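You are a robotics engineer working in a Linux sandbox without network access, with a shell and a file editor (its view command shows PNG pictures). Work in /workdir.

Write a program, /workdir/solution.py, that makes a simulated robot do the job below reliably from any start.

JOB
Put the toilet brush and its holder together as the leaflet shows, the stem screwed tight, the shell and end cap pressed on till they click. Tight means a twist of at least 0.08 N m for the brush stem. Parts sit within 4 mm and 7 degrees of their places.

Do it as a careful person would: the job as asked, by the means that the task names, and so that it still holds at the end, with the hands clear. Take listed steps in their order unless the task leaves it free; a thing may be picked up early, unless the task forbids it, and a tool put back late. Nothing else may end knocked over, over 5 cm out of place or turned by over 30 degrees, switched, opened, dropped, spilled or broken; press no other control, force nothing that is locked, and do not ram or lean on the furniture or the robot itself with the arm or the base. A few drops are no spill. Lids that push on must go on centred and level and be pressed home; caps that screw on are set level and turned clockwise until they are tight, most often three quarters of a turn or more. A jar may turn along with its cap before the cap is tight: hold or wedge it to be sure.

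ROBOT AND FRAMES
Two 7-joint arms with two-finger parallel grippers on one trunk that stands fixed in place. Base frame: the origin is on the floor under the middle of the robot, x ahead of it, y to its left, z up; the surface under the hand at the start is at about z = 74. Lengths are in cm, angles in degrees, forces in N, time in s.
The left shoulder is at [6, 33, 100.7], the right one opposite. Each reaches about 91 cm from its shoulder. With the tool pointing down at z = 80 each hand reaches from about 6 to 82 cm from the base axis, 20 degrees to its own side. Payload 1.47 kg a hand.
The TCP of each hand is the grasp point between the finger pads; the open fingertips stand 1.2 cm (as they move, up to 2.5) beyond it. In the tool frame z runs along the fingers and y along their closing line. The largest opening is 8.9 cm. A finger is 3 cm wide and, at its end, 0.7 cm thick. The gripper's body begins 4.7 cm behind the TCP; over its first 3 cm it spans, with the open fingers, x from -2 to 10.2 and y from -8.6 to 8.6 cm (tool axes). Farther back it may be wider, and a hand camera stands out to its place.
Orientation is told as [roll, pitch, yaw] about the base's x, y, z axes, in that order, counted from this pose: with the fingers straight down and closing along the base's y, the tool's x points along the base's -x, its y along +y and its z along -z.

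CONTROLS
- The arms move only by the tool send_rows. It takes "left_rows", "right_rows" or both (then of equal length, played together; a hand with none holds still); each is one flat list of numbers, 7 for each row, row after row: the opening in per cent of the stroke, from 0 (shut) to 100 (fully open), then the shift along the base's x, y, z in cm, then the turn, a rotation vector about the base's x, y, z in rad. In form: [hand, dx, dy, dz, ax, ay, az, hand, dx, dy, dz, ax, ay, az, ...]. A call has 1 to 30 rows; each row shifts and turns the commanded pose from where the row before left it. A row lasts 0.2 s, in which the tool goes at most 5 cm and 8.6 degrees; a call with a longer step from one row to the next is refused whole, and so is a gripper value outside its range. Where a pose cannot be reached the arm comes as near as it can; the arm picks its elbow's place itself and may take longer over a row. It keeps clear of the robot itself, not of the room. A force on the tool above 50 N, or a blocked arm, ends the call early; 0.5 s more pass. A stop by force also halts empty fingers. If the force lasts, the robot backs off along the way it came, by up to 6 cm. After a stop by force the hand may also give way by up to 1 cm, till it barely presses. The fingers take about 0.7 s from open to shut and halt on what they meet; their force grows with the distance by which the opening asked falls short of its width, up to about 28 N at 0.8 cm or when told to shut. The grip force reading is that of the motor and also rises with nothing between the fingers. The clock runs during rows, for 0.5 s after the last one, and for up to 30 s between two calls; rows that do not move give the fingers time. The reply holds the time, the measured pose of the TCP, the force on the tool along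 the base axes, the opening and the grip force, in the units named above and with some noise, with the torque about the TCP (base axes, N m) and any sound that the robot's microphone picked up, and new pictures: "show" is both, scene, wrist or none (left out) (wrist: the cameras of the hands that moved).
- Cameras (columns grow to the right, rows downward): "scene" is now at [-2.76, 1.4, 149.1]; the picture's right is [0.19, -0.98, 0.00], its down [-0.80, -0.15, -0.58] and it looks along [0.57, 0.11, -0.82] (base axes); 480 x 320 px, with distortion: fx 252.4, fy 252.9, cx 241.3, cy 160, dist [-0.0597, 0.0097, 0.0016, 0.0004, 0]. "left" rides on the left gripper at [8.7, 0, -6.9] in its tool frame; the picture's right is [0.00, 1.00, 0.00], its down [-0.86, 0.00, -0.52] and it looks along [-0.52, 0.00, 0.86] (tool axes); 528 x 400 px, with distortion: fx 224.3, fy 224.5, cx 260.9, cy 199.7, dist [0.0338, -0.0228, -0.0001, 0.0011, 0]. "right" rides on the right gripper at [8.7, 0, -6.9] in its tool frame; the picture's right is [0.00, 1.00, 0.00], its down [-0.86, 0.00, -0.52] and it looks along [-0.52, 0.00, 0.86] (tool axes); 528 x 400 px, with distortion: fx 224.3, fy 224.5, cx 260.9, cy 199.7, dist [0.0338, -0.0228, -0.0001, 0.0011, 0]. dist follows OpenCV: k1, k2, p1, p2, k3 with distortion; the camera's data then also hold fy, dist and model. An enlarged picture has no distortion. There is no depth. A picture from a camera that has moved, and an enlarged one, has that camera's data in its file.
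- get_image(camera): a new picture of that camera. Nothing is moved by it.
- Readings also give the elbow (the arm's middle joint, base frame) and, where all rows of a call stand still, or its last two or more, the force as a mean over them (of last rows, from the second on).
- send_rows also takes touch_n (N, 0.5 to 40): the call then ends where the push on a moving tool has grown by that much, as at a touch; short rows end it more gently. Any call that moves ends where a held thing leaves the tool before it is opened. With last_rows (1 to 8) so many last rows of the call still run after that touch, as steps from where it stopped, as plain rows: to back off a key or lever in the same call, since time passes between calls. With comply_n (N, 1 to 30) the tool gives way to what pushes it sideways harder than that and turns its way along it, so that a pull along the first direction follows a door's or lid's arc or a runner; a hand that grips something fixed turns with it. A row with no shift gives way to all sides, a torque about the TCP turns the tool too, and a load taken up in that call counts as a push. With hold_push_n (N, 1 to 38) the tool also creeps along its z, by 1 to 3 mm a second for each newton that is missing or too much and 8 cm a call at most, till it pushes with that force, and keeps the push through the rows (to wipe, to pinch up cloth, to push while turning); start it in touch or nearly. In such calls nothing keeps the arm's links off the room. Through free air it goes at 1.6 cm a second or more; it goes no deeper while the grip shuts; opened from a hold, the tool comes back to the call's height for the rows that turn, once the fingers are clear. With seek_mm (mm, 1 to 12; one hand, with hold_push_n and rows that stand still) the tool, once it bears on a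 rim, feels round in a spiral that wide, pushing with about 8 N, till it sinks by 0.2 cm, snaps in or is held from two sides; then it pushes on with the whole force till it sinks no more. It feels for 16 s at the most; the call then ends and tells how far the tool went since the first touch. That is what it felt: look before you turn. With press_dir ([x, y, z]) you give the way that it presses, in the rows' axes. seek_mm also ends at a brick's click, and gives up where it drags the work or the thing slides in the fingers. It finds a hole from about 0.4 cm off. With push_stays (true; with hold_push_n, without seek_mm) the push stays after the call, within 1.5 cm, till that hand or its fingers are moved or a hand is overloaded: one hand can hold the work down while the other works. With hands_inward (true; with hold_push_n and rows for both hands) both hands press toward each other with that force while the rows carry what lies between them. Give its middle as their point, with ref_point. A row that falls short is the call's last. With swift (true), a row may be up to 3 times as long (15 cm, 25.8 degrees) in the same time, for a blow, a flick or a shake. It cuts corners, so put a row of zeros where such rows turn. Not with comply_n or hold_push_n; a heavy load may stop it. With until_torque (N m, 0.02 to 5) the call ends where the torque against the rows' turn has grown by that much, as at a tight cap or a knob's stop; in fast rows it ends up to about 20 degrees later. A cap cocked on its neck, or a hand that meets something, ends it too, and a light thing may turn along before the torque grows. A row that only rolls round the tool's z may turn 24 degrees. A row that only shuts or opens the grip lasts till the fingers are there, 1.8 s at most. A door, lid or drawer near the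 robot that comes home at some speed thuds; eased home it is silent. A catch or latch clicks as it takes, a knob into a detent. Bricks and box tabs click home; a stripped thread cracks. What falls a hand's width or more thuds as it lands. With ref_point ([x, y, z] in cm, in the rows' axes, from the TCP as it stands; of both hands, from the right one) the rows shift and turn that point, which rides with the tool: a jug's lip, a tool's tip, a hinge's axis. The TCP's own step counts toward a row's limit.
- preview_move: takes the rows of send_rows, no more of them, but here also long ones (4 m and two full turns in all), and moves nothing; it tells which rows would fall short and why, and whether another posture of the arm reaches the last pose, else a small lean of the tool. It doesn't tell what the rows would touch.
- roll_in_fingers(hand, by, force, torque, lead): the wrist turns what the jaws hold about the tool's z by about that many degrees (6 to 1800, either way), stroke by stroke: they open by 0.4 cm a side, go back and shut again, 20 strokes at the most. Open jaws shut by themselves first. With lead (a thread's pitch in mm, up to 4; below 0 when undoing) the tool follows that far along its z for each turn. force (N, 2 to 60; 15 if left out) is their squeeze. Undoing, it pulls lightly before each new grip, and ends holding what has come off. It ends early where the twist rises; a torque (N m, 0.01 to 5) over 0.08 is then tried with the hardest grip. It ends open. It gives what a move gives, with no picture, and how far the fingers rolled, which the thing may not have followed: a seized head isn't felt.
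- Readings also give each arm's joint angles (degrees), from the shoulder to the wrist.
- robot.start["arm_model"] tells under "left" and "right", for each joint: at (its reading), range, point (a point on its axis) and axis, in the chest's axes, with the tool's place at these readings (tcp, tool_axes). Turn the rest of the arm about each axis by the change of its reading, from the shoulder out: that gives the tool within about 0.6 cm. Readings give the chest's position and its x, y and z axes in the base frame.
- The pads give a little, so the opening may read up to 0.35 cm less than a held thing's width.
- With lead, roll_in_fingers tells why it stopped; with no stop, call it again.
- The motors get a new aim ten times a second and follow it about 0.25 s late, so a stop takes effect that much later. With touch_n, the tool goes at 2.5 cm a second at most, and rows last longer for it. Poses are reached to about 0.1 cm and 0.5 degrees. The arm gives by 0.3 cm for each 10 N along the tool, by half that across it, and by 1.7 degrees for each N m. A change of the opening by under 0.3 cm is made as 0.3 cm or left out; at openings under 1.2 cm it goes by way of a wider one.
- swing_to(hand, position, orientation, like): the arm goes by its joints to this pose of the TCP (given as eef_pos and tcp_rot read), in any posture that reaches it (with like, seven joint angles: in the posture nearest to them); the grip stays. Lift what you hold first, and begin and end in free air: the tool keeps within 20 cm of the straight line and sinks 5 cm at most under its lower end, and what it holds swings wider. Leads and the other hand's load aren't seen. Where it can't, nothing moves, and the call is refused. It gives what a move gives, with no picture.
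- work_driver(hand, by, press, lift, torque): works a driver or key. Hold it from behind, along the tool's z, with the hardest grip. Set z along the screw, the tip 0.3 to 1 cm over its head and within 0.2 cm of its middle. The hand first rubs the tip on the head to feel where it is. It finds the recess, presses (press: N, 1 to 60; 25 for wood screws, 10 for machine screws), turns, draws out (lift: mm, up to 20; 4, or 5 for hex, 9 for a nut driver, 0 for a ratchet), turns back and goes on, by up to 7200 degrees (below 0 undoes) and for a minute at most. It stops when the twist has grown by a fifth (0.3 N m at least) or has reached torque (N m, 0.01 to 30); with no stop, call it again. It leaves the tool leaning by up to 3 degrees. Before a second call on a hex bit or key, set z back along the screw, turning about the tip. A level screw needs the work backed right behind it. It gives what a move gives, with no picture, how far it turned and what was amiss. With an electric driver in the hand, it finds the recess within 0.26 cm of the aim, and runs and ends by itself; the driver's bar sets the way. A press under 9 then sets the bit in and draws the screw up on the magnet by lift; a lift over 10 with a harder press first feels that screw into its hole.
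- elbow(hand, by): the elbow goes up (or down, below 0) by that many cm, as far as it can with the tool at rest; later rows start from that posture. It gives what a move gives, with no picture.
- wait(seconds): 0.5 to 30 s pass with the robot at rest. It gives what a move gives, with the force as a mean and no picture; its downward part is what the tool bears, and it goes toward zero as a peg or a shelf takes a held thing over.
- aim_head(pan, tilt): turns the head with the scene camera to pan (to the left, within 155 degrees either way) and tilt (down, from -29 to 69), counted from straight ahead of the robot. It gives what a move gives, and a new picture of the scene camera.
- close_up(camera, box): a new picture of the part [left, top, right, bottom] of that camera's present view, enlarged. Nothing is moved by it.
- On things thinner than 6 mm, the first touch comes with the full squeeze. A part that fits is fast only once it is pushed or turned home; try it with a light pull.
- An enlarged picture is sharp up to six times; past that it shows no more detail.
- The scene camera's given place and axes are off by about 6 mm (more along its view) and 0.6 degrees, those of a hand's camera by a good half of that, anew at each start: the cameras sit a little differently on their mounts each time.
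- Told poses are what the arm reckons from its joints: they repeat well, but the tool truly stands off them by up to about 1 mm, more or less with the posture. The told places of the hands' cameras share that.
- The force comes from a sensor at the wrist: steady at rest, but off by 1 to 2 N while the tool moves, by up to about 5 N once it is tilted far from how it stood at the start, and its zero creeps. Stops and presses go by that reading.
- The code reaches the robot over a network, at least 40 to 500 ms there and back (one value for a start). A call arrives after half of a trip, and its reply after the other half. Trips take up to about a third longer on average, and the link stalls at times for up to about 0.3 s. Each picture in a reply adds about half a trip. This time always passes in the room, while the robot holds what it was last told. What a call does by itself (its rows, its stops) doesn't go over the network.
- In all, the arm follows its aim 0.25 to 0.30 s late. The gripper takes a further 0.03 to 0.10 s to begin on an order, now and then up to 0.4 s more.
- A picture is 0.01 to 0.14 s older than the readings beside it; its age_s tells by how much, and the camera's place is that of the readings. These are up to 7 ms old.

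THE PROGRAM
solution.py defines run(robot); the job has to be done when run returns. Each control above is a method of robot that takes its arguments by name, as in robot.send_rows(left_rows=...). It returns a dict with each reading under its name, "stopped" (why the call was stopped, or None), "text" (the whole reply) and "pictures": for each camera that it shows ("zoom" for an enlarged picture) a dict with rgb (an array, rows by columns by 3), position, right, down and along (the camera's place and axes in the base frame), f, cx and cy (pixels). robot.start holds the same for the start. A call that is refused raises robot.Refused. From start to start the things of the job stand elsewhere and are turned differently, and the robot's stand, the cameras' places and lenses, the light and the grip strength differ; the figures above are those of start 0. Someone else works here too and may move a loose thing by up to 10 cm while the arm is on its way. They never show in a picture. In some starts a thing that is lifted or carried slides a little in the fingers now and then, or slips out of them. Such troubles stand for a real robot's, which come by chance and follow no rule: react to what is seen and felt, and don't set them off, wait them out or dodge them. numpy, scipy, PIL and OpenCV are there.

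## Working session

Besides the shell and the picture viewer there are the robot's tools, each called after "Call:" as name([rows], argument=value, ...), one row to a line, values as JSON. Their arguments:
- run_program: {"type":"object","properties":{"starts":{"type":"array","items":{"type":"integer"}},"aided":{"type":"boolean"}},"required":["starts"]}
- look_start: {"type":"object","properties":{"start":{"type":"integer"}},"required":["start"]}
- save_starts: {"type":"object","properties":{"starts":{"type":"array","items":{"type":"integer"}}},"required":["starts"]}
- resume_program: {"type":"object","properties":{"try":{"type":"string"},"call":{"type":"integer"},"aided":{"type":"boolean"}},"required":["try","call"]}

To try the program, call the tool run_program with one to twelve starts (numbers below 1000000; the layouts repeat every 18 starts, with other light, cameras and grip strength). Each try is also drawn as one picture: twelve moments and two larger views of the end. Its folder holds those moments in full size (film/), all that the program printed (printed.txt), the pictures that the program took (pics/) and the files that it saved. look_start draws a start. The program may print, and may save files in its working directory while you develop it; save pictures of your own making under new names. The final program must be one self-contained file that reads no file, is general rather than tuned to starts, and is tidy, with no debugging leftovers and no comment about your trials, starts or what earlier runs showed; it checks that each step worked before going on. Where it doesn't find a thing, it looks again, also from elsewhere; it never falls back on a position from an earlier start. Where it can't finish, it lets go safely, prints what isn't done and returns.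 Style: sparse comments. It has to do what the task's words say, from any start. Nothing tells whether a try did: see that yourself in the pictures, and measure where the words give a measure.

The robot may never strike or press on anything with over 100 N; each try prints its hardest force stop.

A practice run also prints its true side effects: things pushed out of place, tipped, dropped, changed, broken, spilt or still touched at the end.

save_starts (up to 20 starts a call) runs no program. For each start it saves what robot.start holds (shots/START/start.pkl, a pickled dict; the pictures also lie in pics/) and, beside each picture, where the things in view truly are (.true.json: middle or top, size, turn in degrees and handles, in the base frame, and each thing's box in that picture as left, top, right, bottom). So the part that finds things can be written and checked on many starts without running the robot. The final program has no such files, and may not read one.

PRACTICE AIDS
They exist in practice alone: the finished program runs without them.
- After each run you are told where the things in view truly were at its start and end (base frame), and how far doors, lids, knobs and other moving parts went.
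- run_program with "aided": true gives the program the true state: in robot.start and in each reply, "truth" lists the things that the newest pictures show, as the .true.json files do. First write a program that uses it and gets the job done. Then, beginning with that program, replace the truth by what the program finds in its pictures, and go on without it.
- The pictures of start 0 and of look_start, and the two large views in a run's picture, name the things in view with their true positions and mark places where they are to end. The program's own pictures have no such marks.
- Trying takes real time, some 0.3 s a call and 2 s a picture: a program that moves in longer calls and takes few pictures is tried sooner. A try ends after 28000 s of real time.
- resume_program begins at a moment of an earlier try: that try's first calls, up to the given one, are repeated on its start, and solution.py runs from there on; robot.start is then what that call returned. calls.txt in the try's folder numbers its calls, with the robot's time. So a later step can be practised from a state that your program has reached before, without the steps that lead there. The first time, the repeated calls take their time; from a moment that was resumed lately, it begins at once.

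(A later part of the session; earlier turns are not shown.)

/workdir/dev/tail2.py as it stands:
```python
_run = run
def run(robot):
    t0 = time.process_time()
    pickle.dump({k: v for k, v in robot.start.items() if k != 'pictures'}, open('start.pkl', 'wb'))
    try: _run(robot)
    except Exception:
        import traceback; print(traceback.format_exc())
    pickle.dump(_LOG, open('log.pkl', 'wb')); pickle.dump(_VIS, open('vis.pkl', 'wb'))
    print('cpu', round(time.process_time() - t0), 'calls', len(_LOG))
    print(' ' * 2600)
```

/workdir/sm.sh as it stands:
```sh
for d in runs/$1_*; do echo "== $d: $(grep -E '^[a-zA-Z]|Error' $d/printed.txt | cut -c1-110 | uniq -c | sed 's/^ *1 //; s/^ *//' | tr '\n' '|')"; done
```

Call:
run_program(starts=[187,190,196,181,184,185,192,197], aided=true)

```text
start 187: the program ran to its end; ended at 743 s after 514 calls; force stops 0; side effects: none; picture: runs/038_start187/film.png
truly, at the start (base frame, cm): holder foot middle [51.0, 17.6, 74.9], turned -15.0 degrees; drip cup middle [48.8, 47.6, 79.6], turned -43.0 degrees; brush head middle [40.3, -20.2, 81.7], turned -22.0 degrees; splash guard middle [35.8, 42.1, 75.7], turned -62.0 degrees; handle grip middle [40.0, 17.2, 78.2], turned 123.0 degrees; holder shell middle [59.1, 34.8, 77.3], turned -33.0 degrees; brush stem middle [61.6, -17.6, 83.0], turned -88.0 degrees; end cap middle [61.3, 9.0, 75.0], turned 167.0 degrees; brush parts board middle [51.4, -12.4, 75.6], turned -88.0 degrees; cistern block box middle [66.0, -28.5, 78.1], turned -86.0 degrees; cistern block box middle [75.0, -28.0, 78.1], turned -96.0 degrees; holder parts board middle [52.1, 49.1, 74.5], turned -91.0 degrees; yellow display tray left front ear middle [61.1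, -43.9, 74.1], turned to 0.0 degrees (shut 90.0, open 0.0)
truly, at the end (base frame, cm): holder foot middle [51.0, 17.6, 74.9], turned -16.0 degrees; drip cup middle [51.0, 17.6, 81.7], turned -17.0 degrees; brush head middle [51.0, 17.5, 84.2], turned 162.0 degrees; splash guard middle [51.0, 17.6, 87.0], turned 163.0 degrees; handle grip middle [51.0, 17.5, 101.3], turned -174.0 degrees; holder shell middle [51.0, 17.6, 80.1], turned -15.0 degrees; brush stem middle [51.0, 17.5, 98.3], turned -5.0 degrees; end cap middle [51.0, 17.5, 106.6], turned 144.0 degrees; holder parts board middle [52.1, 49.1, 74.5], turned -91.0 degrees; cistern block box middle [66.0, -28.5, 78.1], turned -86.0 degrees; yellow display tray left front ear middle [61.1, -43.9, 74.1], turned to 0.0 degrees (shut 90.0, open 0.0)
truly, parts that move: yellow display tray left front ear turns from 90 (shut) to 0 (open) degrees: 0 at the start, 0 to 0 on the way, 0 at the end; yellow display tray left inner wall turns from 90 (shut) to 0 (open) degrees: 0 at the start, 0 to 0 on the way, 0 at the end; yellow display tray left wall top turns from 90 (shut) to 0 (open) degrees: 0 at the start, 0 to 0 on the way, 0 at the end; yellow display tray left outer wall turns from 90 (shut) to 0 (open) degrees: 0 at the start, 0 to 0 on the way, 0 at the end; yellow display tray front wall turns from 90 (shut) to 0 (open) degrees: 0 at the start, 0 to 0 on the way, 0 at the end; yellow display tray left back ear turns from 90 (shut) to 0 (open) degrees: 0 at the start, 0 to 0 on the way, 0 at the end

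start 190: the program ran to its end; ended at 638 s after 433 calls; force stops 0; side effects: none; picture: runs/038_start190/film.png
truly, at the start (base frame, cm): holder foot middle [52.3, 9.0, 74.9], turned -85.0 degrees; drip cup middle [46.7, 36.5, 79.6], turned 100.0 degrees; brush head middle [38.9, 13.9, 80.9], turned -16.0 degrees; splash guard middle [33.5, 24.2, 75.6], turned -91.0 degrees; handle grip middle [63.7, 4.9, 78.2], turned -174.0 degrees; holder shell middle [55.9, 43.8, 77.7], turned -143.0 degrees; brush stem middle [58.0, -19.1, 83.0], turned -85.0 degrees; end cap middle [63.9, -32.2, 75.0], turned -165.0 degrees; brush parts board middle [47.6, -14.6, 75.6], turned -85.0 degrees; cistern block box middle [61.0, -38.5, 78.1], turned -86.0 degrees; cistern block box middle [70.0, -38.0, 78.1], turned -96.0 degrees; yellow display tray left inner wall middle [65.5, -48.1, 74.1], turned to 0.0 degrees (shut 90.0, open 0.0); holder parts board middle [45.1, 39.7, 74.5], turned -82.0 degrees; yellow display tray left wall top middle [65.5, -51.0, 74.1], turned to 0.0 degrees (shut 90.0, open 0.0); brush leaflet middle [77.8, 7.8, 87.3], turned -89.0 degrees; yellow display tray left front ear middle [56.1, -53.9, 74.1], turned to 0.0 degrees (shut 90.0, open 0.0)
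truly, at the end (base frame, cm): holder foot middle [52.5, 9.0, 74.9], turned -84.0 degrees; drip cup middle [52.5, 9.0, 81.7], turned 93.0 degrees; brush head middle [52.5, 8.9, 84.2], turned -86.0 degrees; splash guard middle [52.5, 8.9, 87.0], turned -86.0 degrees; handle grip middle [52.5, 8.9, 101.3], turned 140.0 degrees; holder shell middle [52.5, 9.0, 80.1], turned 95.0 degrees; brush stem middle [52.5, 8.9, 98.3], turned -92.0 degrees; end cap middle [52.5, 8.9, 106.6], turned 38.0 degrees; cistern block box middle [61.0, -38.5, 78.1], turned -86.0 degrees; bleach ticket middle [53.6, 72.2, 77.1], turned -90.0 degrees; brush parts board middle [47.5, -14.6, 75.6], turned -85.0 degrees
truly, parts that move: yellow display tray left inner wall turns from 90 (shut) to 0 (open) degrees: 0 at the start, 0 to 0 on the way, 0 at the end; yellow display tray left wall top turns from 90 (shut) to 0 (open) degrees: 0 at the start, 0 to 0 on the way, 0 at the end; yellow display tray left front ear turns from 90 (shut) to 0 (open) degrees: 0 at the start, 0 to 0 on the way, 0 at the end; yellow display tray left outer wall turns from 90 (shut) to 0 (open) degrees: 0 at the start, 0 to 0 on the way, 0 at the end; yellow display tray left back ear turns from 90 (shut) to 0 (open) degrees: 0 at the start, 0 to 0 on the way, 0 at the end

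start 196: the program ran to its end; ended at 744 s after 594 calls; force stops 0; side effects: none; picture: runs/038_start196/film.png
truly, at the start (base frame, cm): holder foot middle [47.6, 12.7, 74.9], turned -162.0 degrees; drip cup middle [43.4, 43.0, 79.6], turned 138.0 degrees; brush head middle [26.4, 2.5, 80.9], turned 157.0 degrees; splash guard middle [36.7, 27.1, 75.2], turned -41.0 degrees; handle grip middle [35.9, 12.7, 78.2], turned 22.0 degrees; holder shell middle [62.5, 48.0, 77.3], turned 49.0 degrees; brush stem middle [50.5, -21.4, 83.0], turned -92.0 degrees; end cap middle [42.0, -2.9, 75.0], turned -77.0 degrees; brush parts board middle [40.6, -15.6, 75.6], turned -92.0 degrees; brush leaflet middle [70.4, 11.5, 87.3], turned -89.0 degrees; holder parts board middle [43.5, 46.3, 74.5], turned -91.0 degrees; cistern block box middle [56.0, -33.5, 78.1], turned -86.0 degrees; cistern block box middle [65.0, -33.0, 78.1], turned -96.0 degrees; small toilet cleaner bottle middle [61.5, 70.1, 82.9], turned 78.0 degrees
truly, at the end (base frame, cm): holder foot middle [47.8, 13.0, 74.9], turned -158.0 degrees; drip cup middle [47.8, 13.0, 81.7], turned -160.0 degrees; brush head middle [47.7, 13.0, 84.2], turned -159.0 degrees; splash guard middle [47.8, 12.9, 87.0], turned 19.0 degrees; handle grip middle [47.8, 13.0, 101.3], turned 92.0 degrees; holder shell middle [47.8, 13.0, 80.1], turned 22.0 degrees; brush stem middle [47.7, 13.0, 98.3], turned -67.0 degrees; end cap middle [47.7, 13.0, 106.6], turned -12.0 degrees; cistern block box middle [56.0, -33.5, 78.1], turned -86.0 degrees; yellow display tray left front ear middle [51.1, -48.9, 74.1], turned to 0.0 degrees (shut 90.0, open 0.0); brush parts board middle [40.6, -15.6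, 75.6], turned -92.0 degrees; holder parts board middle [43.5, 46.3, 74.5], turned -91.0 degrees; bleach ticket middle [48.6, 77.2, 77.1], turned -90.0 degrees; cistern block box middle [65.0, -33.0, 78.1], turned -96.0 degrees; small toilet cleaner bottle middle [61.5, 70.1, 82.9], turned 78.0 degrees; yellow display tray left inner wall middle [60.5, -43.1, 74.1], turned to 0.0 degrees (shut 90.0, open 0.0)
truly, parts that move: yellow display tray left inner wall turns from 90 (shut) to 0 (open) degrees: 0 at the start, 0 to 0 on the way, 0 at the end; yellow display tray left front ear turns from 90 (shut) to 0 (open) degrees: 0 at the start, 0 to 0 on the way, 0 at the end; yellow display tray left wall top turns from 90 (shut) to 0 (open) degrees: 0 at the start, 0 to 0 on the way, 0 at the end; yellow display tray left outer wall turns from 90 (shut) to 0 (open) degrees: 0 at the start, 0 to 0 on the way, 0 at the end; yellow display tray front wall turns from 90 (shut) to 0 (open) degrees: 0 at the start, 0 to 0 on the way, 0 at the end; yellow display tray left back ear turns from 90 (shut) to 0 (open) degrees: 0 at the start, 0 to 0 on the way, 0 at the end

start 181: the program ran to its end; ended at 889 s after 601 calls; force stops 0; side effects: none; picture: runs/038_start181/film.png
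truly, at the start (base frame, cm): holder foot middle [48.2, 15.6, 74.9], turned -48.0 degrees; drip cup middle [46.3, 47.2, 79.6], turned -93.0 degrees; brush head middle [31.3, 7.9, 80.9], turned -104.0 degrees; splash guard middle [53.7, 34.0, 75.7], turned 112.0 degrees; handle grip middle [64.7, -10.3, 75.1], turned -97.0 degrees; holder shell middle [40.4, 33.4, 77.3], turned -26.0 degrees; brush stem middle [54.0, -17.0, 83.0], turned -99.0 degrees; end cap middle [39.2, -25.7, 75.0], turned -21.0 degrees; brush parts board middle [45.0, -9.9, 75.6], turned -99.0 degrees; cistern block box middle [61.0, -33.5, 78.1], turned -86.0 degrees; cistern block box middle [70.0, -33.0, 78.1], turned -96.0 degrees; brush leaflet middle [74.6, 20.3, 87.3], turned -87.0 degrees; yellow display tray left inner wall middle [65.5, -43.1, 74.1], turned to 0.0 degrees (shut 90.0, open 0.0); yellow display tray left front ear middle [56.1, -48.9, 74.1], turned to 0.0 degrees (shut 90.0, open 0.0); holder parts board middle [46.3, 47.2, 74.5], turned -93.0 degrees
truly, at the end (base frame, cm): holder foot middle [48.0, 14.4, 74.9], turned -39.0 degrees; drip cup middle [48.0, 14.4, 81.7], turned -40.0 degrees; brush head middle [48.0, 14.3, 84.2], turned -41.0 degrees; splash guard middle [48.0, 14.4, 87.0], turned 140.0 degrees; handle grip middle [48.0, 14.3, 101.3], turned 20.0 degrees; holder shell middle [48.0, 14.4, 80.1], turned -39.0 degrees; brush stem middle [48.0, 14.3, 98.3], turned -133.0 degrees; end cap middle [48.0, 14.3, 106.6], turned 3.0 degrees; cistern block box middle [61.0, -33.5, 78.1], turned -86.0 degrees; holder parts board middle [46.3, 47.2, 74.5], turned -93.0 degrees; yellow display tray left front ear middle [56.1, -48.9, 74.1], turned to 0.0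 degrees (shut 90.0, open 0.0); bleach ticket middle [53.6, 77.2, 77.1], turned -90.0 degrees
truly, parts that move: yellow display tray left inner wall turns from 90 (shut) to 0 (open) degrees: 0 at the start, 0 to 0 on the way, 0 at the end; yellow display tray left front ear turns from 90 (shut) to 0 (open) degrees: 0 at the start, 0 to 0 on the way, 0 at the end; yellow display tray left wall top turns from 90 (shut) to 0 (open) degrees: 0 at the start, 0 to 0 on the way, 0 at the end; yellow display tray left outer wall turns from 90 (shut) to 0 (open) degrees: 0 at the start, 0 to 0 on the way, 0 at the end; yellow display tray left back ear turns from 90 (shut) to 0 (open) degrees: 0 at the start, 0 to 0 on the way, 0 at the end; yellow display tray front wall turns from 90 (shut) to 0 (open) degrees: 0 at the start, 0 to 0 on the way, 0 at the end

start 184: the program ran to its end; ended at 816 s after 560 calls; force stops 0; side effects: none; picture: runs/038_start184/film.png
truly, at the start (base frame, cm): holder foot middle [55.6, 22.2, 74.9], turned -150.0 degrees; drip cup middle [47.6, 46.9, 79.6], turned 74.0 degrees; brush head middle [63.5, 4.4, 80.9], turned 140.0 degrees; splash guard middle [37.4, 14.5, 75.2], turned 131.0 degrees; handle grip middle [53.4, -19.9, 79.0], turned -84.0 degrees; holder shell middle [73.1, 55.4, 76.9], turned -99.0 degrees; brush stem middle [57.6, -16.7, 83.0], turned -86.0 degrees; end cap middle [54.7, 32.5, 75.0], turned -55.0 degrees; brush parts board middle [47.2, -11.9, 75.6], turned -86.0 degrees; cistern block box middle [61.0, -28.5, 78.1], turned -86.0 degrees
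truly, at the end (base frame, cm): holder foot middle [55.5, 22.3, 74.9], turned -150.0 degrees; drip cup middle [55.5, 22.4, 81.7], turned 28.0 degrees; brush head middle [55.6, 22.4, 84.2], turned -151.0 degrees; splash guard middle [55.6, 22.5, 87.0], turned -152.0 degrees; handle grip middle [55.6, 22.4, 101.3], turned -43.0 degrees; holder shell middle [55.5, 22.3, 80.1], turned 30.0 degrees; brush stem middle [55.6, 22.4, 98.3], turned -166.0 degrees; end cap middle [55.6, 22.4, 106.6], turned -163.0 degrees; cistern block box middle [61.0, -28.5, 78.1], turned -86.0 degrees; holder parts board middle [46.0, 51.1, 74.5], turned -76.0 degrees; yellow display tray left front ear middle [56.1, -43.9, 74.1], turned to 0.0 degrees (shut 90.0, open 0.0); brush parts board middle [47.2, -12.0, 75.6], turned -86.0 degrees
truly, parts that move: yellow display tray left front ear turns from 90 (shut) to 0 (open) degrees: 0 at the start, 0 to 0 on the way, 0 at the end; yellow display tray left inner wall turns from 90 (shut) to 0 (open) degrees: 0 at the start, 0 to 0 on the way, 0 at the end; yellow display tray left wall top turns from 90 (shut) to 0 (open) degrees: 0 at the start, 0 to 0 on the way, 0 at the end; yellow display tray left outer wall turns from 90 (shut) to 0 (open) degrees: 0 at the start, 0 to 0 on the way, 0 at the end; yellow display tray front wall turns from 90 (shut) to 0 (open) degrees: 0 at the start, 0 to 0 on the way, 0 at the end; yellow display tray left back ear turns from 90 (shut) to 0 (open) degrees: 0 at the start, 0 to 0 on the way, 0 at the end

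start 185: the program ran to its end; ended at 1070 s after 1016 calls; force stops 0; side effects: brush stem on the floor; picture: runs/038_start185/film.png
truly, at the start (base frame, cm): holder foot middle [56.8, 25.1, 74.9], turned 66.0 degrees; drip cup middle [58.0, 60.5, 79.6], turned -104.0 degrees; brush head middle [62.8, -10.3, 81.7], turned 39.0 degrees; splash guard middle [69.9, 49.9, 76.0], turned -98.0 degrees; handle grip middle [65.8, 9.3, 78.2], turned 122.0 degrees; holder shell middle [45.8, 45.9, 77.2], turned 93.0 degrees; brush stem middle [68.1, -10.1, 83.0], turned -90.0 degrees; end cap middle [69.5, -5.9, 75.8], turned -32.0 degrees; yellow display tray front wall middle [65.9, -53.0, 74.1], turned to 0.0 degrees (shut 90.0, open 0.0); yellow display tray right front ear middle [66.1, -67.1, 74.1], turned to 0.0 degrees (shut 90.0, open 0.0)
truly, at the end (base frame, cm): holder foot middle [56.8, 25.0, 74.9], turned 66.0 degrees; drip cup middle [56.7, 25.0, 81.7], turned -114.0 degrees; brush head middle [56.7, 25.2, 84.2], turned 68.0 degrees; splash guard middle [56.7, 25.1, 87.0], turned -114.0 degrees; handle grip middle [65.8, 9.3, 78.2], turned 122.0 degrees; holder shell middle [56.8, 25.0, 80.1], turned -114.0 degrees; brush stem middle [35.0, -4.8, 1.0], turned 162.0 degrees; end cap middle [69.5, -5.9, 75.8], turned -32.0 degrees
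truly, parts that move: yellow display tray front wall turns from 90 (shut) to 0 (open) degrees: 0 at the start, 0 to 0 on the way, 0 at the end; yellow display tray right front ear turns from 90 (shut) to 0 (open) degrees: 0 at the start, 0 to 0 on the way, 0 at the end; yellow display tray left front ear turns from 90 (shut) to 0 (open) degrees: 0 at the start, 0 to 0 on the way, 0 at the end; yellow display tray left outer wall turns from 90 (shut) to 0 (open) degrees: 0 at the start, 0 to 0 on the way, 0 at the end; yellow display tray left wall top turns from 90 (shut) to 0 (open) degrees: 0 at the start, 0 to 0 on the way, 0 at the end; yellow display tray left inner wall turns from 90 (shut) to 0 (open) degrees: 0 at the start, 0 to 0 on the way, 0 at the end; yellow display tray left back ear turns from 90 (shut) to 0 (open) degrees: 0 at the start, 0 to 0 on the way, 0 at the end

start 192: the program ran to its end; ended at 582 s after 402 calls; force stops 0; side effects: none; picture: runs/038_start192/film.png
truly, at the start (base frame, cm): holder foot middle [48.5, 15.3, 74.9], turned -134.0 degrees; drip cup middle [45.2, 42.7, 79.6], turned -20.0 degrees; brush head middle [41.4, 1.3, 75.0], turned 17.0 degrees; splash guard middle [51.0, 52.5, 76.0], turned 1.0 degrees; handle grip middle [53.8, -21.6, 79.0], turned -81.0 degrees; holder shell middle [31.6, 28.2, 76.9], turned -160.0 degrees; brush stem middle [49.6, -23.8, 83.0], turned -93.0 degrees; end cap middle [32.3, 17.3, 75.0], turned 84.0 degrees; brush parts board middle [39.9, -17.7, 75.6], turned -93.0 degrees; cistern block box middle [56.0, -33.5, 78.1], turned -86.0 degrees; brush leaflet middle [73.3, 17.3, 87.3], turned -90.0 degrees; cistern block box middle [65.0, -33.0,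 78.1], turned -96.0 degrees; holder parts board middle [41.2, 45.3, 74.5], turned -94.0 degrees; yellow display tray left front ear middle [51.1, -48.9, 74.1], turned to 0.0 degrees (shut 90.0, open 0.0); yellow display tray left inner wall middle [60.5, -43.1, 74.1], turned to 0.0 degrees (shut 90.0, open 0.0); yellow display tray left wall top middle [60.5, -46.0, 74.1], turned to 0.0 degrees (shut 90.0, open 0.0)
truly, at the end (base frame, cm): holder foot middle [48.6, 15.4, 74.9], turned -133.0 degrees; drip cup middle [48.6, 15.4, 81.7], turned 45.0 degrees; brush head middle [48.6, 15.4, 84.2], turned -134.0 degrees; splash guard middle [48.6, 15.4, 87.0], turned 46.0 degrees; handle grip middle [48.6, 15.4, 101.3], turned -59.0 degrees; holder shell middle [48.6, 15.4, 80.1], turned 47.0 degrees; brush stem middle [48.6, 15.4, 98.3], turned -83.0 degrees; end cap middle [48.6, 15.4, 106.6], turned 129.0 degrees; cistern block box middle [56.0, -33.5, 78.1], turned -86.0 degrees; brush parts board middle [39.9, -17.7, 75.6], turned -93.0 degrees; yellow display tray left front ear middle [51.1, -48.9, 74.1], turned to 0.0 degrees (shut 90.0, open 0.0); holder parts board middle [41.2, 45.3, 74.5], turned -94.0 degrees; bleach ticket middle [48.6, 77.2, 77.1], turned -90.0 degrees; cistern block box middle [65.0, -33.0, 78.1], turned -96.0 degrees; small toilet cleaner bottle middle [61.5, 70.1, 82.9], turned 78.0 degrees; yellow display tray left inner wall middle [60.5, -43.1, 74.1], turned to 0.0 degrees (shut 90.0, open 0.0)
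truly, parts that move: yellow display tray left front ear turns from 90 (shut) to 0 (open) degrees: 0 at the start, 0 to 0 on the way, 0 at the end; yellow display tray left inner wall turns from 90 (shut) to 0 (open) degrees: 0 at the start, 0 to 0 on the way, 0 at the end; yellow display tray left wall top turns from 90 (shut) to 0 (open) degrees: 0 at the start, 0 to 0 on the way, 0 at the end; yellow display tray left outer wall turns from 90 (shut) to 0 (open) degrees: 0 at the start, 0 to 0 on the way, 0 at the end; yellow display tray left back ear turns from 90 (shut) to 0 (open) degrees: 0 at the start, 0 to 0 on the way, 0 at the end

start 197: the program ran to its end; ended at 773 s after 438 calls; force stops 0; side effects: none; picture: runs/038_start197/film.png
truly, at the start (base frame, cm): holder foot middle [50.3, 8.9, 74.9], turned 172.0 degrees; drip cup middle [48.1, 36.0, 79.6], turned 144.0 degrees; brush head middle [57.1, -0.7, 80.9], turned -72.0 degrees; splash guard middle [35.4, 21.8, 75.2], turned -10.0 degrees; handle grip middle [66.5, -21.1, 78.2], turned 48.0 degrees; holder shell middle [52.3, 23.8, 76.9], turned -7.0 degrees; brush stem middle [51.3, -27.0, 83.0], turned -88.0 degrees; end cap middle [33.0, -2.9, 75.0], turned -2.0 degrees; cistern block box middle [56.0, -38.5, 78.1], turned -86.0 degrees; cistern block box middle [65.0, -38.0, 78.1], turned -96.0 degrees; yellow display tray left inner wall middle [60.5, -48.1, 74.1], turned to 0.0 degrees (shut 90.0, open 0.0); brush parts board middle [41.0, -21.9, 75.6], turned -88.0 degrees; yellow display tray left wall top middle [60.5, -51.0, 74.1], turned to 0.0 degrees (shut 90.0, open 0.0); yellow display tray left outer wall middle [60.5, -54.0, 74.1], turned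 to 0.0 degrees (shut 90.0, open 0.0); yellow display tray left front ear middle [51.1, -53.9, 74.1], turned to 0.0 degrees (shut 90.0, open 0.0); yellow display tray left back ear middle [70.0, -53.9, 74.1], turned to 0.0 degrees (shut 90.0, open 0.0)
truly, at the end (base frame, cm): holder foot middle [49.9, 8.8, 74.9], turned 177.0 degrees; drip cup middle [50.0, 8.8, 81.7], turned 175.0 degrees; brush head middle [50.1, 8.9, 84.2], turned -5.0 degrees; splash guard middle [50.1, 8.8, 87.0], turned -5.0 degrees; handle grip middle [50.1, 8.9, 101.3], turned 159.0 degrees; holder shell middle [49.9, 8.8, 80.1], turned -4.0 degrees; brush stem middle [50.1, 8.9, 98.3], turned -40.0 degrees; end cap middle [50.1, 8.9, 106.6], turned 21.0 degrees; cistern block box middle [56.0, -38.5, 78.1], turned -86.0 degrees; brush parts board middle [41.0, -21.9, 75.6], turned -88.0 degrees; bleach ticket middle [48.6, 72.2, 77.1], turned -90.0 degrees; toilet cleaner ticket middle [53.4, 72.2, 77.1], turned -90.0 degrees; small toilet cleaner bottle middle [61.5, 65.1, 82.9], turned 78.0 degrees; cistern block box middle [65.0, -38.0, 78.1], turned -96.0 degrees; yellow display tray left front ear middle [51.1, -53.9, 74.1], turned to 0.0 degrees (shut 90.0, open 0.0); small floor cleaner bottle middle [61.6, 74.0, 82.9], turned -100.0 degrees
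truly, parts that move: yellow display tray left inner wall turns from 90 (shut) to 0 (open) degrees: 0 at the start, 0 to 0 on the way, 0 at the end; yellow display tray left wall top turns from 90 (shut) to 0 (open) degrees: 0 at the start, 0 to 0 on the way, 0 at the end; yellow display tray left outer wall turns from 90 (shut) to 0 (open) degrees: 0 at the start, 0 to 0 on the way, 0 at the end; yellow display tray left front ear turns from 90 (shut) to 0 (open) degrees: 0 at the start, 0 to 0 on the way, 0 at the end; yellow display tray left back ear turns from 90 (shut) to 0 (open) degrees: 0 at the start, 0 to 0 on the way, 0 at the end
```

```bash
cd /workdir; bash sm.sh 038;  python3 dev/odd.py 038 | cut -c1-420
```

```text
== runs/038_start181: cup: it slipped out of the fingers|cup: the arm did not get where it should|cup: it had to be pushed to a freer spot|The brush and its holder are put together.|cpu 86 calls 599|
== runs/038_start184: stem: it slipped out of the fingers|stem: something is in the way of the fingers|stem: no hand can get at it|The brush and its holder are put together.|cpu 86 calls 559|
== runs/038_start185: stem: it slipped out of the fingers|stem: it had to be pushed to a freer spot|3 stem: it is nowhere to be seen|stem: it had to be pushed to a freer spot|6 stem: it is nowhere to be seen|Stopped: the stem could not be put in its place.|Not done. These are not in their places: stem, grip, cap.|cpu 288 calls 1016|
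== runs/038_start187: head: it slipped out of the fingers|head: it had to be pushed to a freer spot|The brush and its holder are put together.|cpu 83 calls 514|
== runs/038_start190: The brush and its holder are put together.|cpu 70 calls 433|
== runs/038_start192: The brush and its holder are put together.|cpu 61 calls 402|
== runs/038_start196: 2 shell: it slipped out of the fingers|stem: it is not tight yet|The brush and its holder are put together.|cpu 78 calls 594|
== runs/038_start197: The brush and its holder are put together.|cpu 56 calls 438|
038_start181 155 attempt:p cup moved older foot [-0.2 -1.1  0. ] 9 | 155 attempt:p cup moved lder shell [-0.2 -1.1 -0.1] 9 | 516 press: grip moved brush stem [0.  0.7 0. ] -1 | 517 press: grip moved brush stem [ 0.  -0.7  0. ] 1 | 570 press:d cap moved andle grip [0.2 0.6 0. ] 0 | 571 press:d cap moved andle grip [-0.2 -0.7  0. ] 0
038_start184 272 thud | 475 press: grip moved brush stem [-0.5 -0.7  0. ] 1 | 476 press: grip moved brush stem [0.4 0.8 0. ] -1 | 530 press:d cap moved andle grip [0.  0.6 0. ] 1 | 530 press:d cap moved brush stem [0.  0.6 0. ] 1 | 531 press:d cap moved andle grip [ 0.  -0.7  0. ] -1 | 531 press:d cap moved brush stem [ 0.  -0.6  0. ] -1
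038_start185 263 thud
038_start187 445 press: grip moved brush stem [0.2 0.6 0. ] -2 | 446 press: grip moved brush stem [-0.1 -0.8  0. ] 0
038_start190 361 press: grip moved brush stem [0.1 0.6 0. ] -1 | 362 press: grip moved brush stem [-0.1 -0.6  0. ] 0
038_start192 
038_start196 382 screw: stem moved lash guard [0.1 0.1 0.7] 17
038_start197 68 take:shell moved drip cup [0.  0.6 0. ] 5 | 261 screw: stem moved lash guard [-0.2 -0.1  0.7] 31 | 370 press: grip moved brush stem [-0.5 -0.8  0. ] 0 | 371 press: grip moved brush stem [0.5 0.9 0. ] -1
```

```bash
cd /workdir && ls && wc -l src/*.py && ls runs | tail -12; cat mk2.sh; cat ed.py
```

```text
am.py
dev
ed.py
last.sh
lay.py
lg.sh
mk.sh
mk2.sh
mont.py
pics
runs
seg.sh
shots
sm.sh
solution.py
src
src_024
src_027
start0
tr.py
wy.sh
  109 src/a_geo.py
  255 src/b_arm.py
   51 src/bb_grasp.py
   80 src/c_shape.py
  198 src/d_parts.py
  195 src/e_view.py
   77 src/f_find.py
  218 src/g_scene.py
  130 src/h_move.py
  168 src/i_plan.py
  343 src/j_job.py
 1824 total
037_start191
037_start193
037_start195
037_start196
038_start181
038_start184
038_start185
038_start187
038_start190
038_start192
038_start196
038_start197
cat "$@" dev/log.py dev/tail2.py > solution.py
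import sys
def sub(f, a, b, n=1):
    s = open(f).read()
    assert s.count(a) >= 1, ('missing', f, a[:60])
    assert n == 0 or s.count(a) == n, ('count', s.count(a), f, a[:60])
    open(f, 'w').write(s.replace(a, b))
def cut(f, a, b, new):
    s = open(f).read(); assert s.count(a) == 1, ('start', s.count(a), a); i = s.index(a); j = s.index(b, i + 1) if b else len(s)
    open(f, 'w').write(s[:i] + new + s[j:])
G, A, S, C, P, V, F, W, M, L, J = ['/workdir/src/%s.py' % n for n in ('a_geo', 'b_arm', 'c_shape', 'bb_grasp', 'd_parts', 'e_view', 'f_find', 'g_scene', 'h_move', 'i_plan', 'j_job')]
```

```bash
cd /workdir && cat src/i_plan.py
```

```text
Choice = collections.namedtuple('Choice', 'cost arm grasp turn posture')
Nudge = collections.namedtuple('Nudge', 'arm width start way posture')
Meeting = collections.namedtuple('Meeting', 'place posture taking')


class Plan:
    """Chooses the hands and grasps that bring one part to its place."""

    HOVER, STANDOFF = 2.5, 7

    def __init__(self, scene, part):
        self.scene, self.part = scene, part
        self.rooms = {arm: Room(scene, arm, part, ahead=True) for arm in scene.arms}
        self.seating = functools.cache(self.seating)

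    def choose(self, arm, grasp, way, slack=-0.3):
        """The best of the part's symmetric turns for the tool poses that way() gives, or None."""
        costs, postures = self.rooms[arm].rate([way(T) for T in self.part.turns], grasp.boxes(slack))
        best = costs.argmin()
        return Choice(costs[best], arm, grasp, self.part.turns[best], postures[best]) if costs[best] < np.inf else None

    def picking(self, arm, grasp):
        def way(T):
            tools = self.part.pose @ T @ (grasp.approach + grasp.raising[-1:])
            return [*tools, shift(4 * Z) @ tools[-1]]

        if grasp.raising and abs(self.part.pose[2, 1]) < 0.9:
            return None
        return self.choose(arm, grasp, way)

    def seating(self, arm, grasp):
        seat, entry = self.scene.seat(self.part), self.scene.entry(self.part, self.HOVER)
        return grasp.seats and self.choose(arm, grasp, lambda T: [
            entry @ T @ grasp.tool, seat @ T @ grasp.tool, seat @ T @ grasp.tool @ shift(-4.5 * Z)])

    def pressing(self):
        above = shift(self.STANDOFF * Z) @ self.part.pose
        choices = [self.choose(arm, press, lambda T: [above, shift(Z) @ self.part.pose] @ T @ press.tool, 1)
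                   for arm, press in itertools.product(self.scene.arms, self.part.presses)]
        if not any(choices):
            raise Setback('no hand can press on it')
        return min(filter(None, choices), key=lambda choice: choice.cost + 0.02 * distance(choice.arm.tool, above))

    def turning(self):
        """The best way to turn the part from where it lies into its seat."""
        places = np.array([self.part.pose, self.scene.seat(self.part)])[:, None]
        choices = [self.choose(arm, grasp, lambda T: np.concatenate(places @ T @ grasp.approach))
                   for arm, grasp in itertools.product(self.scene.arms, self.part.grasps) if grasp.seats]
        if not any(choices):
            raise Setback('no hand can turn it')
        return min(filter(None, choices), key=lambda choice: choice.cost + 0.5 * choice.grasp.cost)

    def lowering(self, arm):
        """A tool pose and posture that have the held part just over a free, level spot."""
        room, shape = self.rooms[arm], self.part.shape
        spots = lattice(range(30, 64, 4), range(-30, 58, 4), [TABLE + 4])
        spots = spots[np.ptp(room.floor(spots[:, None] + round_((shape.radius, 0))), axis=1) == 0]
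        clear = np.minimum(room.tree.query(spots)[0], shape.radius + 4)
        spots = spots[np.argsort(0.05 * np.abs(spots[:, 1] - arm.chain.points[0, 1] / 2) - clear)[:24:3]]
        for rest, spot, yaw in itertools.product((UPRIGHT, FLAT, INVERTED), spots, range(0, 360, 90)):
            place = shift(spot - apply(rest, shape.skin - shape.middle)[:, 2].min() * Z)
            place = place @ turn(Z, yaw) @ rest @ shift(-shape.middle)
            choice = self.choose(arm, arm.grasp, lambda T: [place, shift(-4 * Z) @ place] @ T @ arm.grasp.tool)
            if choice and choice.cost < 1.2:
                return place @ choice.turn @ arm.grasp.tool, choice.posture
        raise Setback('there is no free spot for it')

    def pick(self):
        """The best way to take the part up: if it can be, in a grasp that also seats it."""
        best, least, others = None, np.inf, []
        for grasp, arm in itertools.product(self.part.grasps, self.scene.arms):
            if grasp.cost < least and (picking := self.picking(arm, grasp)):
                others.append(picking)
                seating = self.seating(arm, grasp)
                if seating and (cost := grasp.cost + picking.cost + 0.5 * seating.cost) < least:
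                    best, least = picking, cost
        if best:
            return best
        others.sort(key=lambda choice: choice.cost + choice.grasp.cost)
        for passes, choice in itertools.product((1, 2), others[:12]):
            if self.passing(choice.arm, choice.grasp, passes):
                return choice
        return None

    def courses(self):
        """The directions and lengths over which the part could slide to freer or nearer ground, the best first."""
        room, skin, options = self.rooms[self.scene.arms[0]], self.part.skin[:200], []
        for yaw, length in itertools.product(range(0, 360, 30), (3, 6, 10, 15)):
            course = turn(Z, yaw + np.degrees(np.arctan2(*self.part.pose[1::-1, 2])))
            track = skin + np.linspace(0, length, 8)[:, None, None] * course[:3, 0]
            gaps, floors = room.tree.query(track)[0].min(1), room.floor(track).max(1)
            merit = np.minimum(gaps, 7) - norm((track.mean(1) - (44, 13, 0)) * (0.25, 0.1, 0), axis=1)
            if gaps.min() > min(gaps[0] - 0.3, 1) and floors.max() <= floors[0] and merit[-1] > merit[0] - 0.5:
                options.append((merit[0] - merit[-1], length, course))
        return [option[1:] for option in sorted(options, key=lambda option: option[0])]

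    def nudges(self):
        """Ways to push the part along those courses with the fingertips."""
        skin, middle, width = self.part.skin, self.part.middle, 4 * (self.part.shape.box[1, 1] > 2)
        wrists = np.array([turn(axis, tilt) @ turn(Z, roll) @ DOWN @ shift(-tip(width) * Z)
                           for axis, tilt in ((X, 0), (X, 35), (X, -35), (Y, 35), (Y, -35))
                           for roll in range(0, 360, 180 if width else 90)])
        fingers = sweep(wrists, box_points(hand_boxes(width)[:4], 1))
        for (length, course), (arm, room) in itertools.product(self.courses(), self.rooms.items()):
            way = course[:3, 0]
            rear = middle + (((skin - middle) @ way).min() - 0.6) * way
            rear[2] = max(rear[2] - 1, room.floor(rear[None])[0] + 0.3)
            front = np.where(fingers[..., 2] < np.ptp(skin[:, 2]) - 0.5, fingers[..., 0], 0).max(1)
            starts = course @ wrists
            starts[:, :3, 3] += rear - np.outer(front, way) - np.outer(fingers[..., 2].min(1), Z)
            moves = [shift(self.STANDOFF * Z), UPRIGHT, shift(length / 2 * way), shift(length * way)]
            costs, postures = room.rate(moves @ starts[:, None], hand_boxes(width))
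            best = (costs + 3 * starts[:, 2, 2]).argmin()
            if costs[best] < np.inf:
                yield Nudge(arm, width, starts[best], length * way, postures[best])

    def nudging(self):
        """The first push after which a hand could take the part, or else the first."""
        part, origin, nudges = self.part, self.part.pose, list(itertools.islice(self.nudges(), 16))
        if not nudges:
            raise Setback('no hand can get at it')
        for nudge in nudges:
            part.pose = shift(nudge.way) @ origin
            frees = any(self.picking(arm, grasp) for arm in self.rooms for grasp in part.grasps)
            part.pose = origin
            if frees:
                return nudge
        return nudges[0]

    def passing(self, giver, held, passes):
        """The first of so many meetings of the hands, after which the part can be seated."""
        taker = self.scene.partner(giver)
        hand = apply(held.tool, box_points(held.boxes(), 0.8))
        for grasp in self.part.grasps:
            if grasp.raising or grasp.seats != (passes == 1):
                continue
            gaps = box_distance(grasp.boxes(), (self.part.turns[:, None] @ grasp.approach).reshape(-1, 4, 4), hand)
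            gaps = gaps.reshape(len(self.part.turns), -1).min(1)
            if gaps.max() > 0.12 and (self.seating(taker, grasp) or passes > 1 and self.passing(taker, grasp, 1)):
                if meeting := self.meeting(giver, held, grasp, self.part.turns[gaps > 0.7 * min(gaps.max(), 2)]):
                    return meeting
        return None

    def meeting(self, giver, held, grasp, turns):
        """Where the hands can meet, each from its own side and as low over the table as there is room."""
        taker = self.scene.partner(giver)
        across = unit(taker.chain.points[0] - giver.chain.points[0])
        options = []
        for T, roll in itertools.product(turns, range(0, 360, 45)):
            facing = Rotation.align_vectors([across], [(held.tool - T @ grasp.tool)[:3, 2]])[0]
            place = turn(Y, roll) @ pose(facing.as_matrix()) @ shift(-self.part.shape.middle)
            if (place @ held.tool)[:3, 2] @ (X - Z) > -0.1:
                options.append((place, T))
        places, turns = np.array(options).transpose(1, 0, 2, 3)
        leaving, leeway = [held.tool, held.tool @ shift(-6 * Z)], [[-1.5], [1.5]]
        for height, (x, y) in itertools.product((14, 22, 30, 40), ((44, -4), (36, -10), (52, -8), (36, 6))):
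            there = shift((x, y, TABLE + height)) @ places
            giving, q = self.rooms[giver].rate(there[:, None] @ leaving, held.boxes() + leeway)
            taking, p = self.rooms[taker].rate((there @ turns)[:, None] @ grasp.approach, grasp.boxes() + leeway)
            costs = giving + taking
            costs[ball_gap(giver.chain.balls(q), taker.chain.balls(p)) < 6] = np.inf
            costs[self.rooms[giver].tree.query(sweep(there, self.part.shape.skin[:60]))[0].min(1) < 4] = np.inf
            best = costs.argmin()
            if costs[best] < 1.6 + height / 20:
                return Meeting(there[best], q[best], Choice(costs[best], taker, grasp, turns[best], p[best]))
        return None
```

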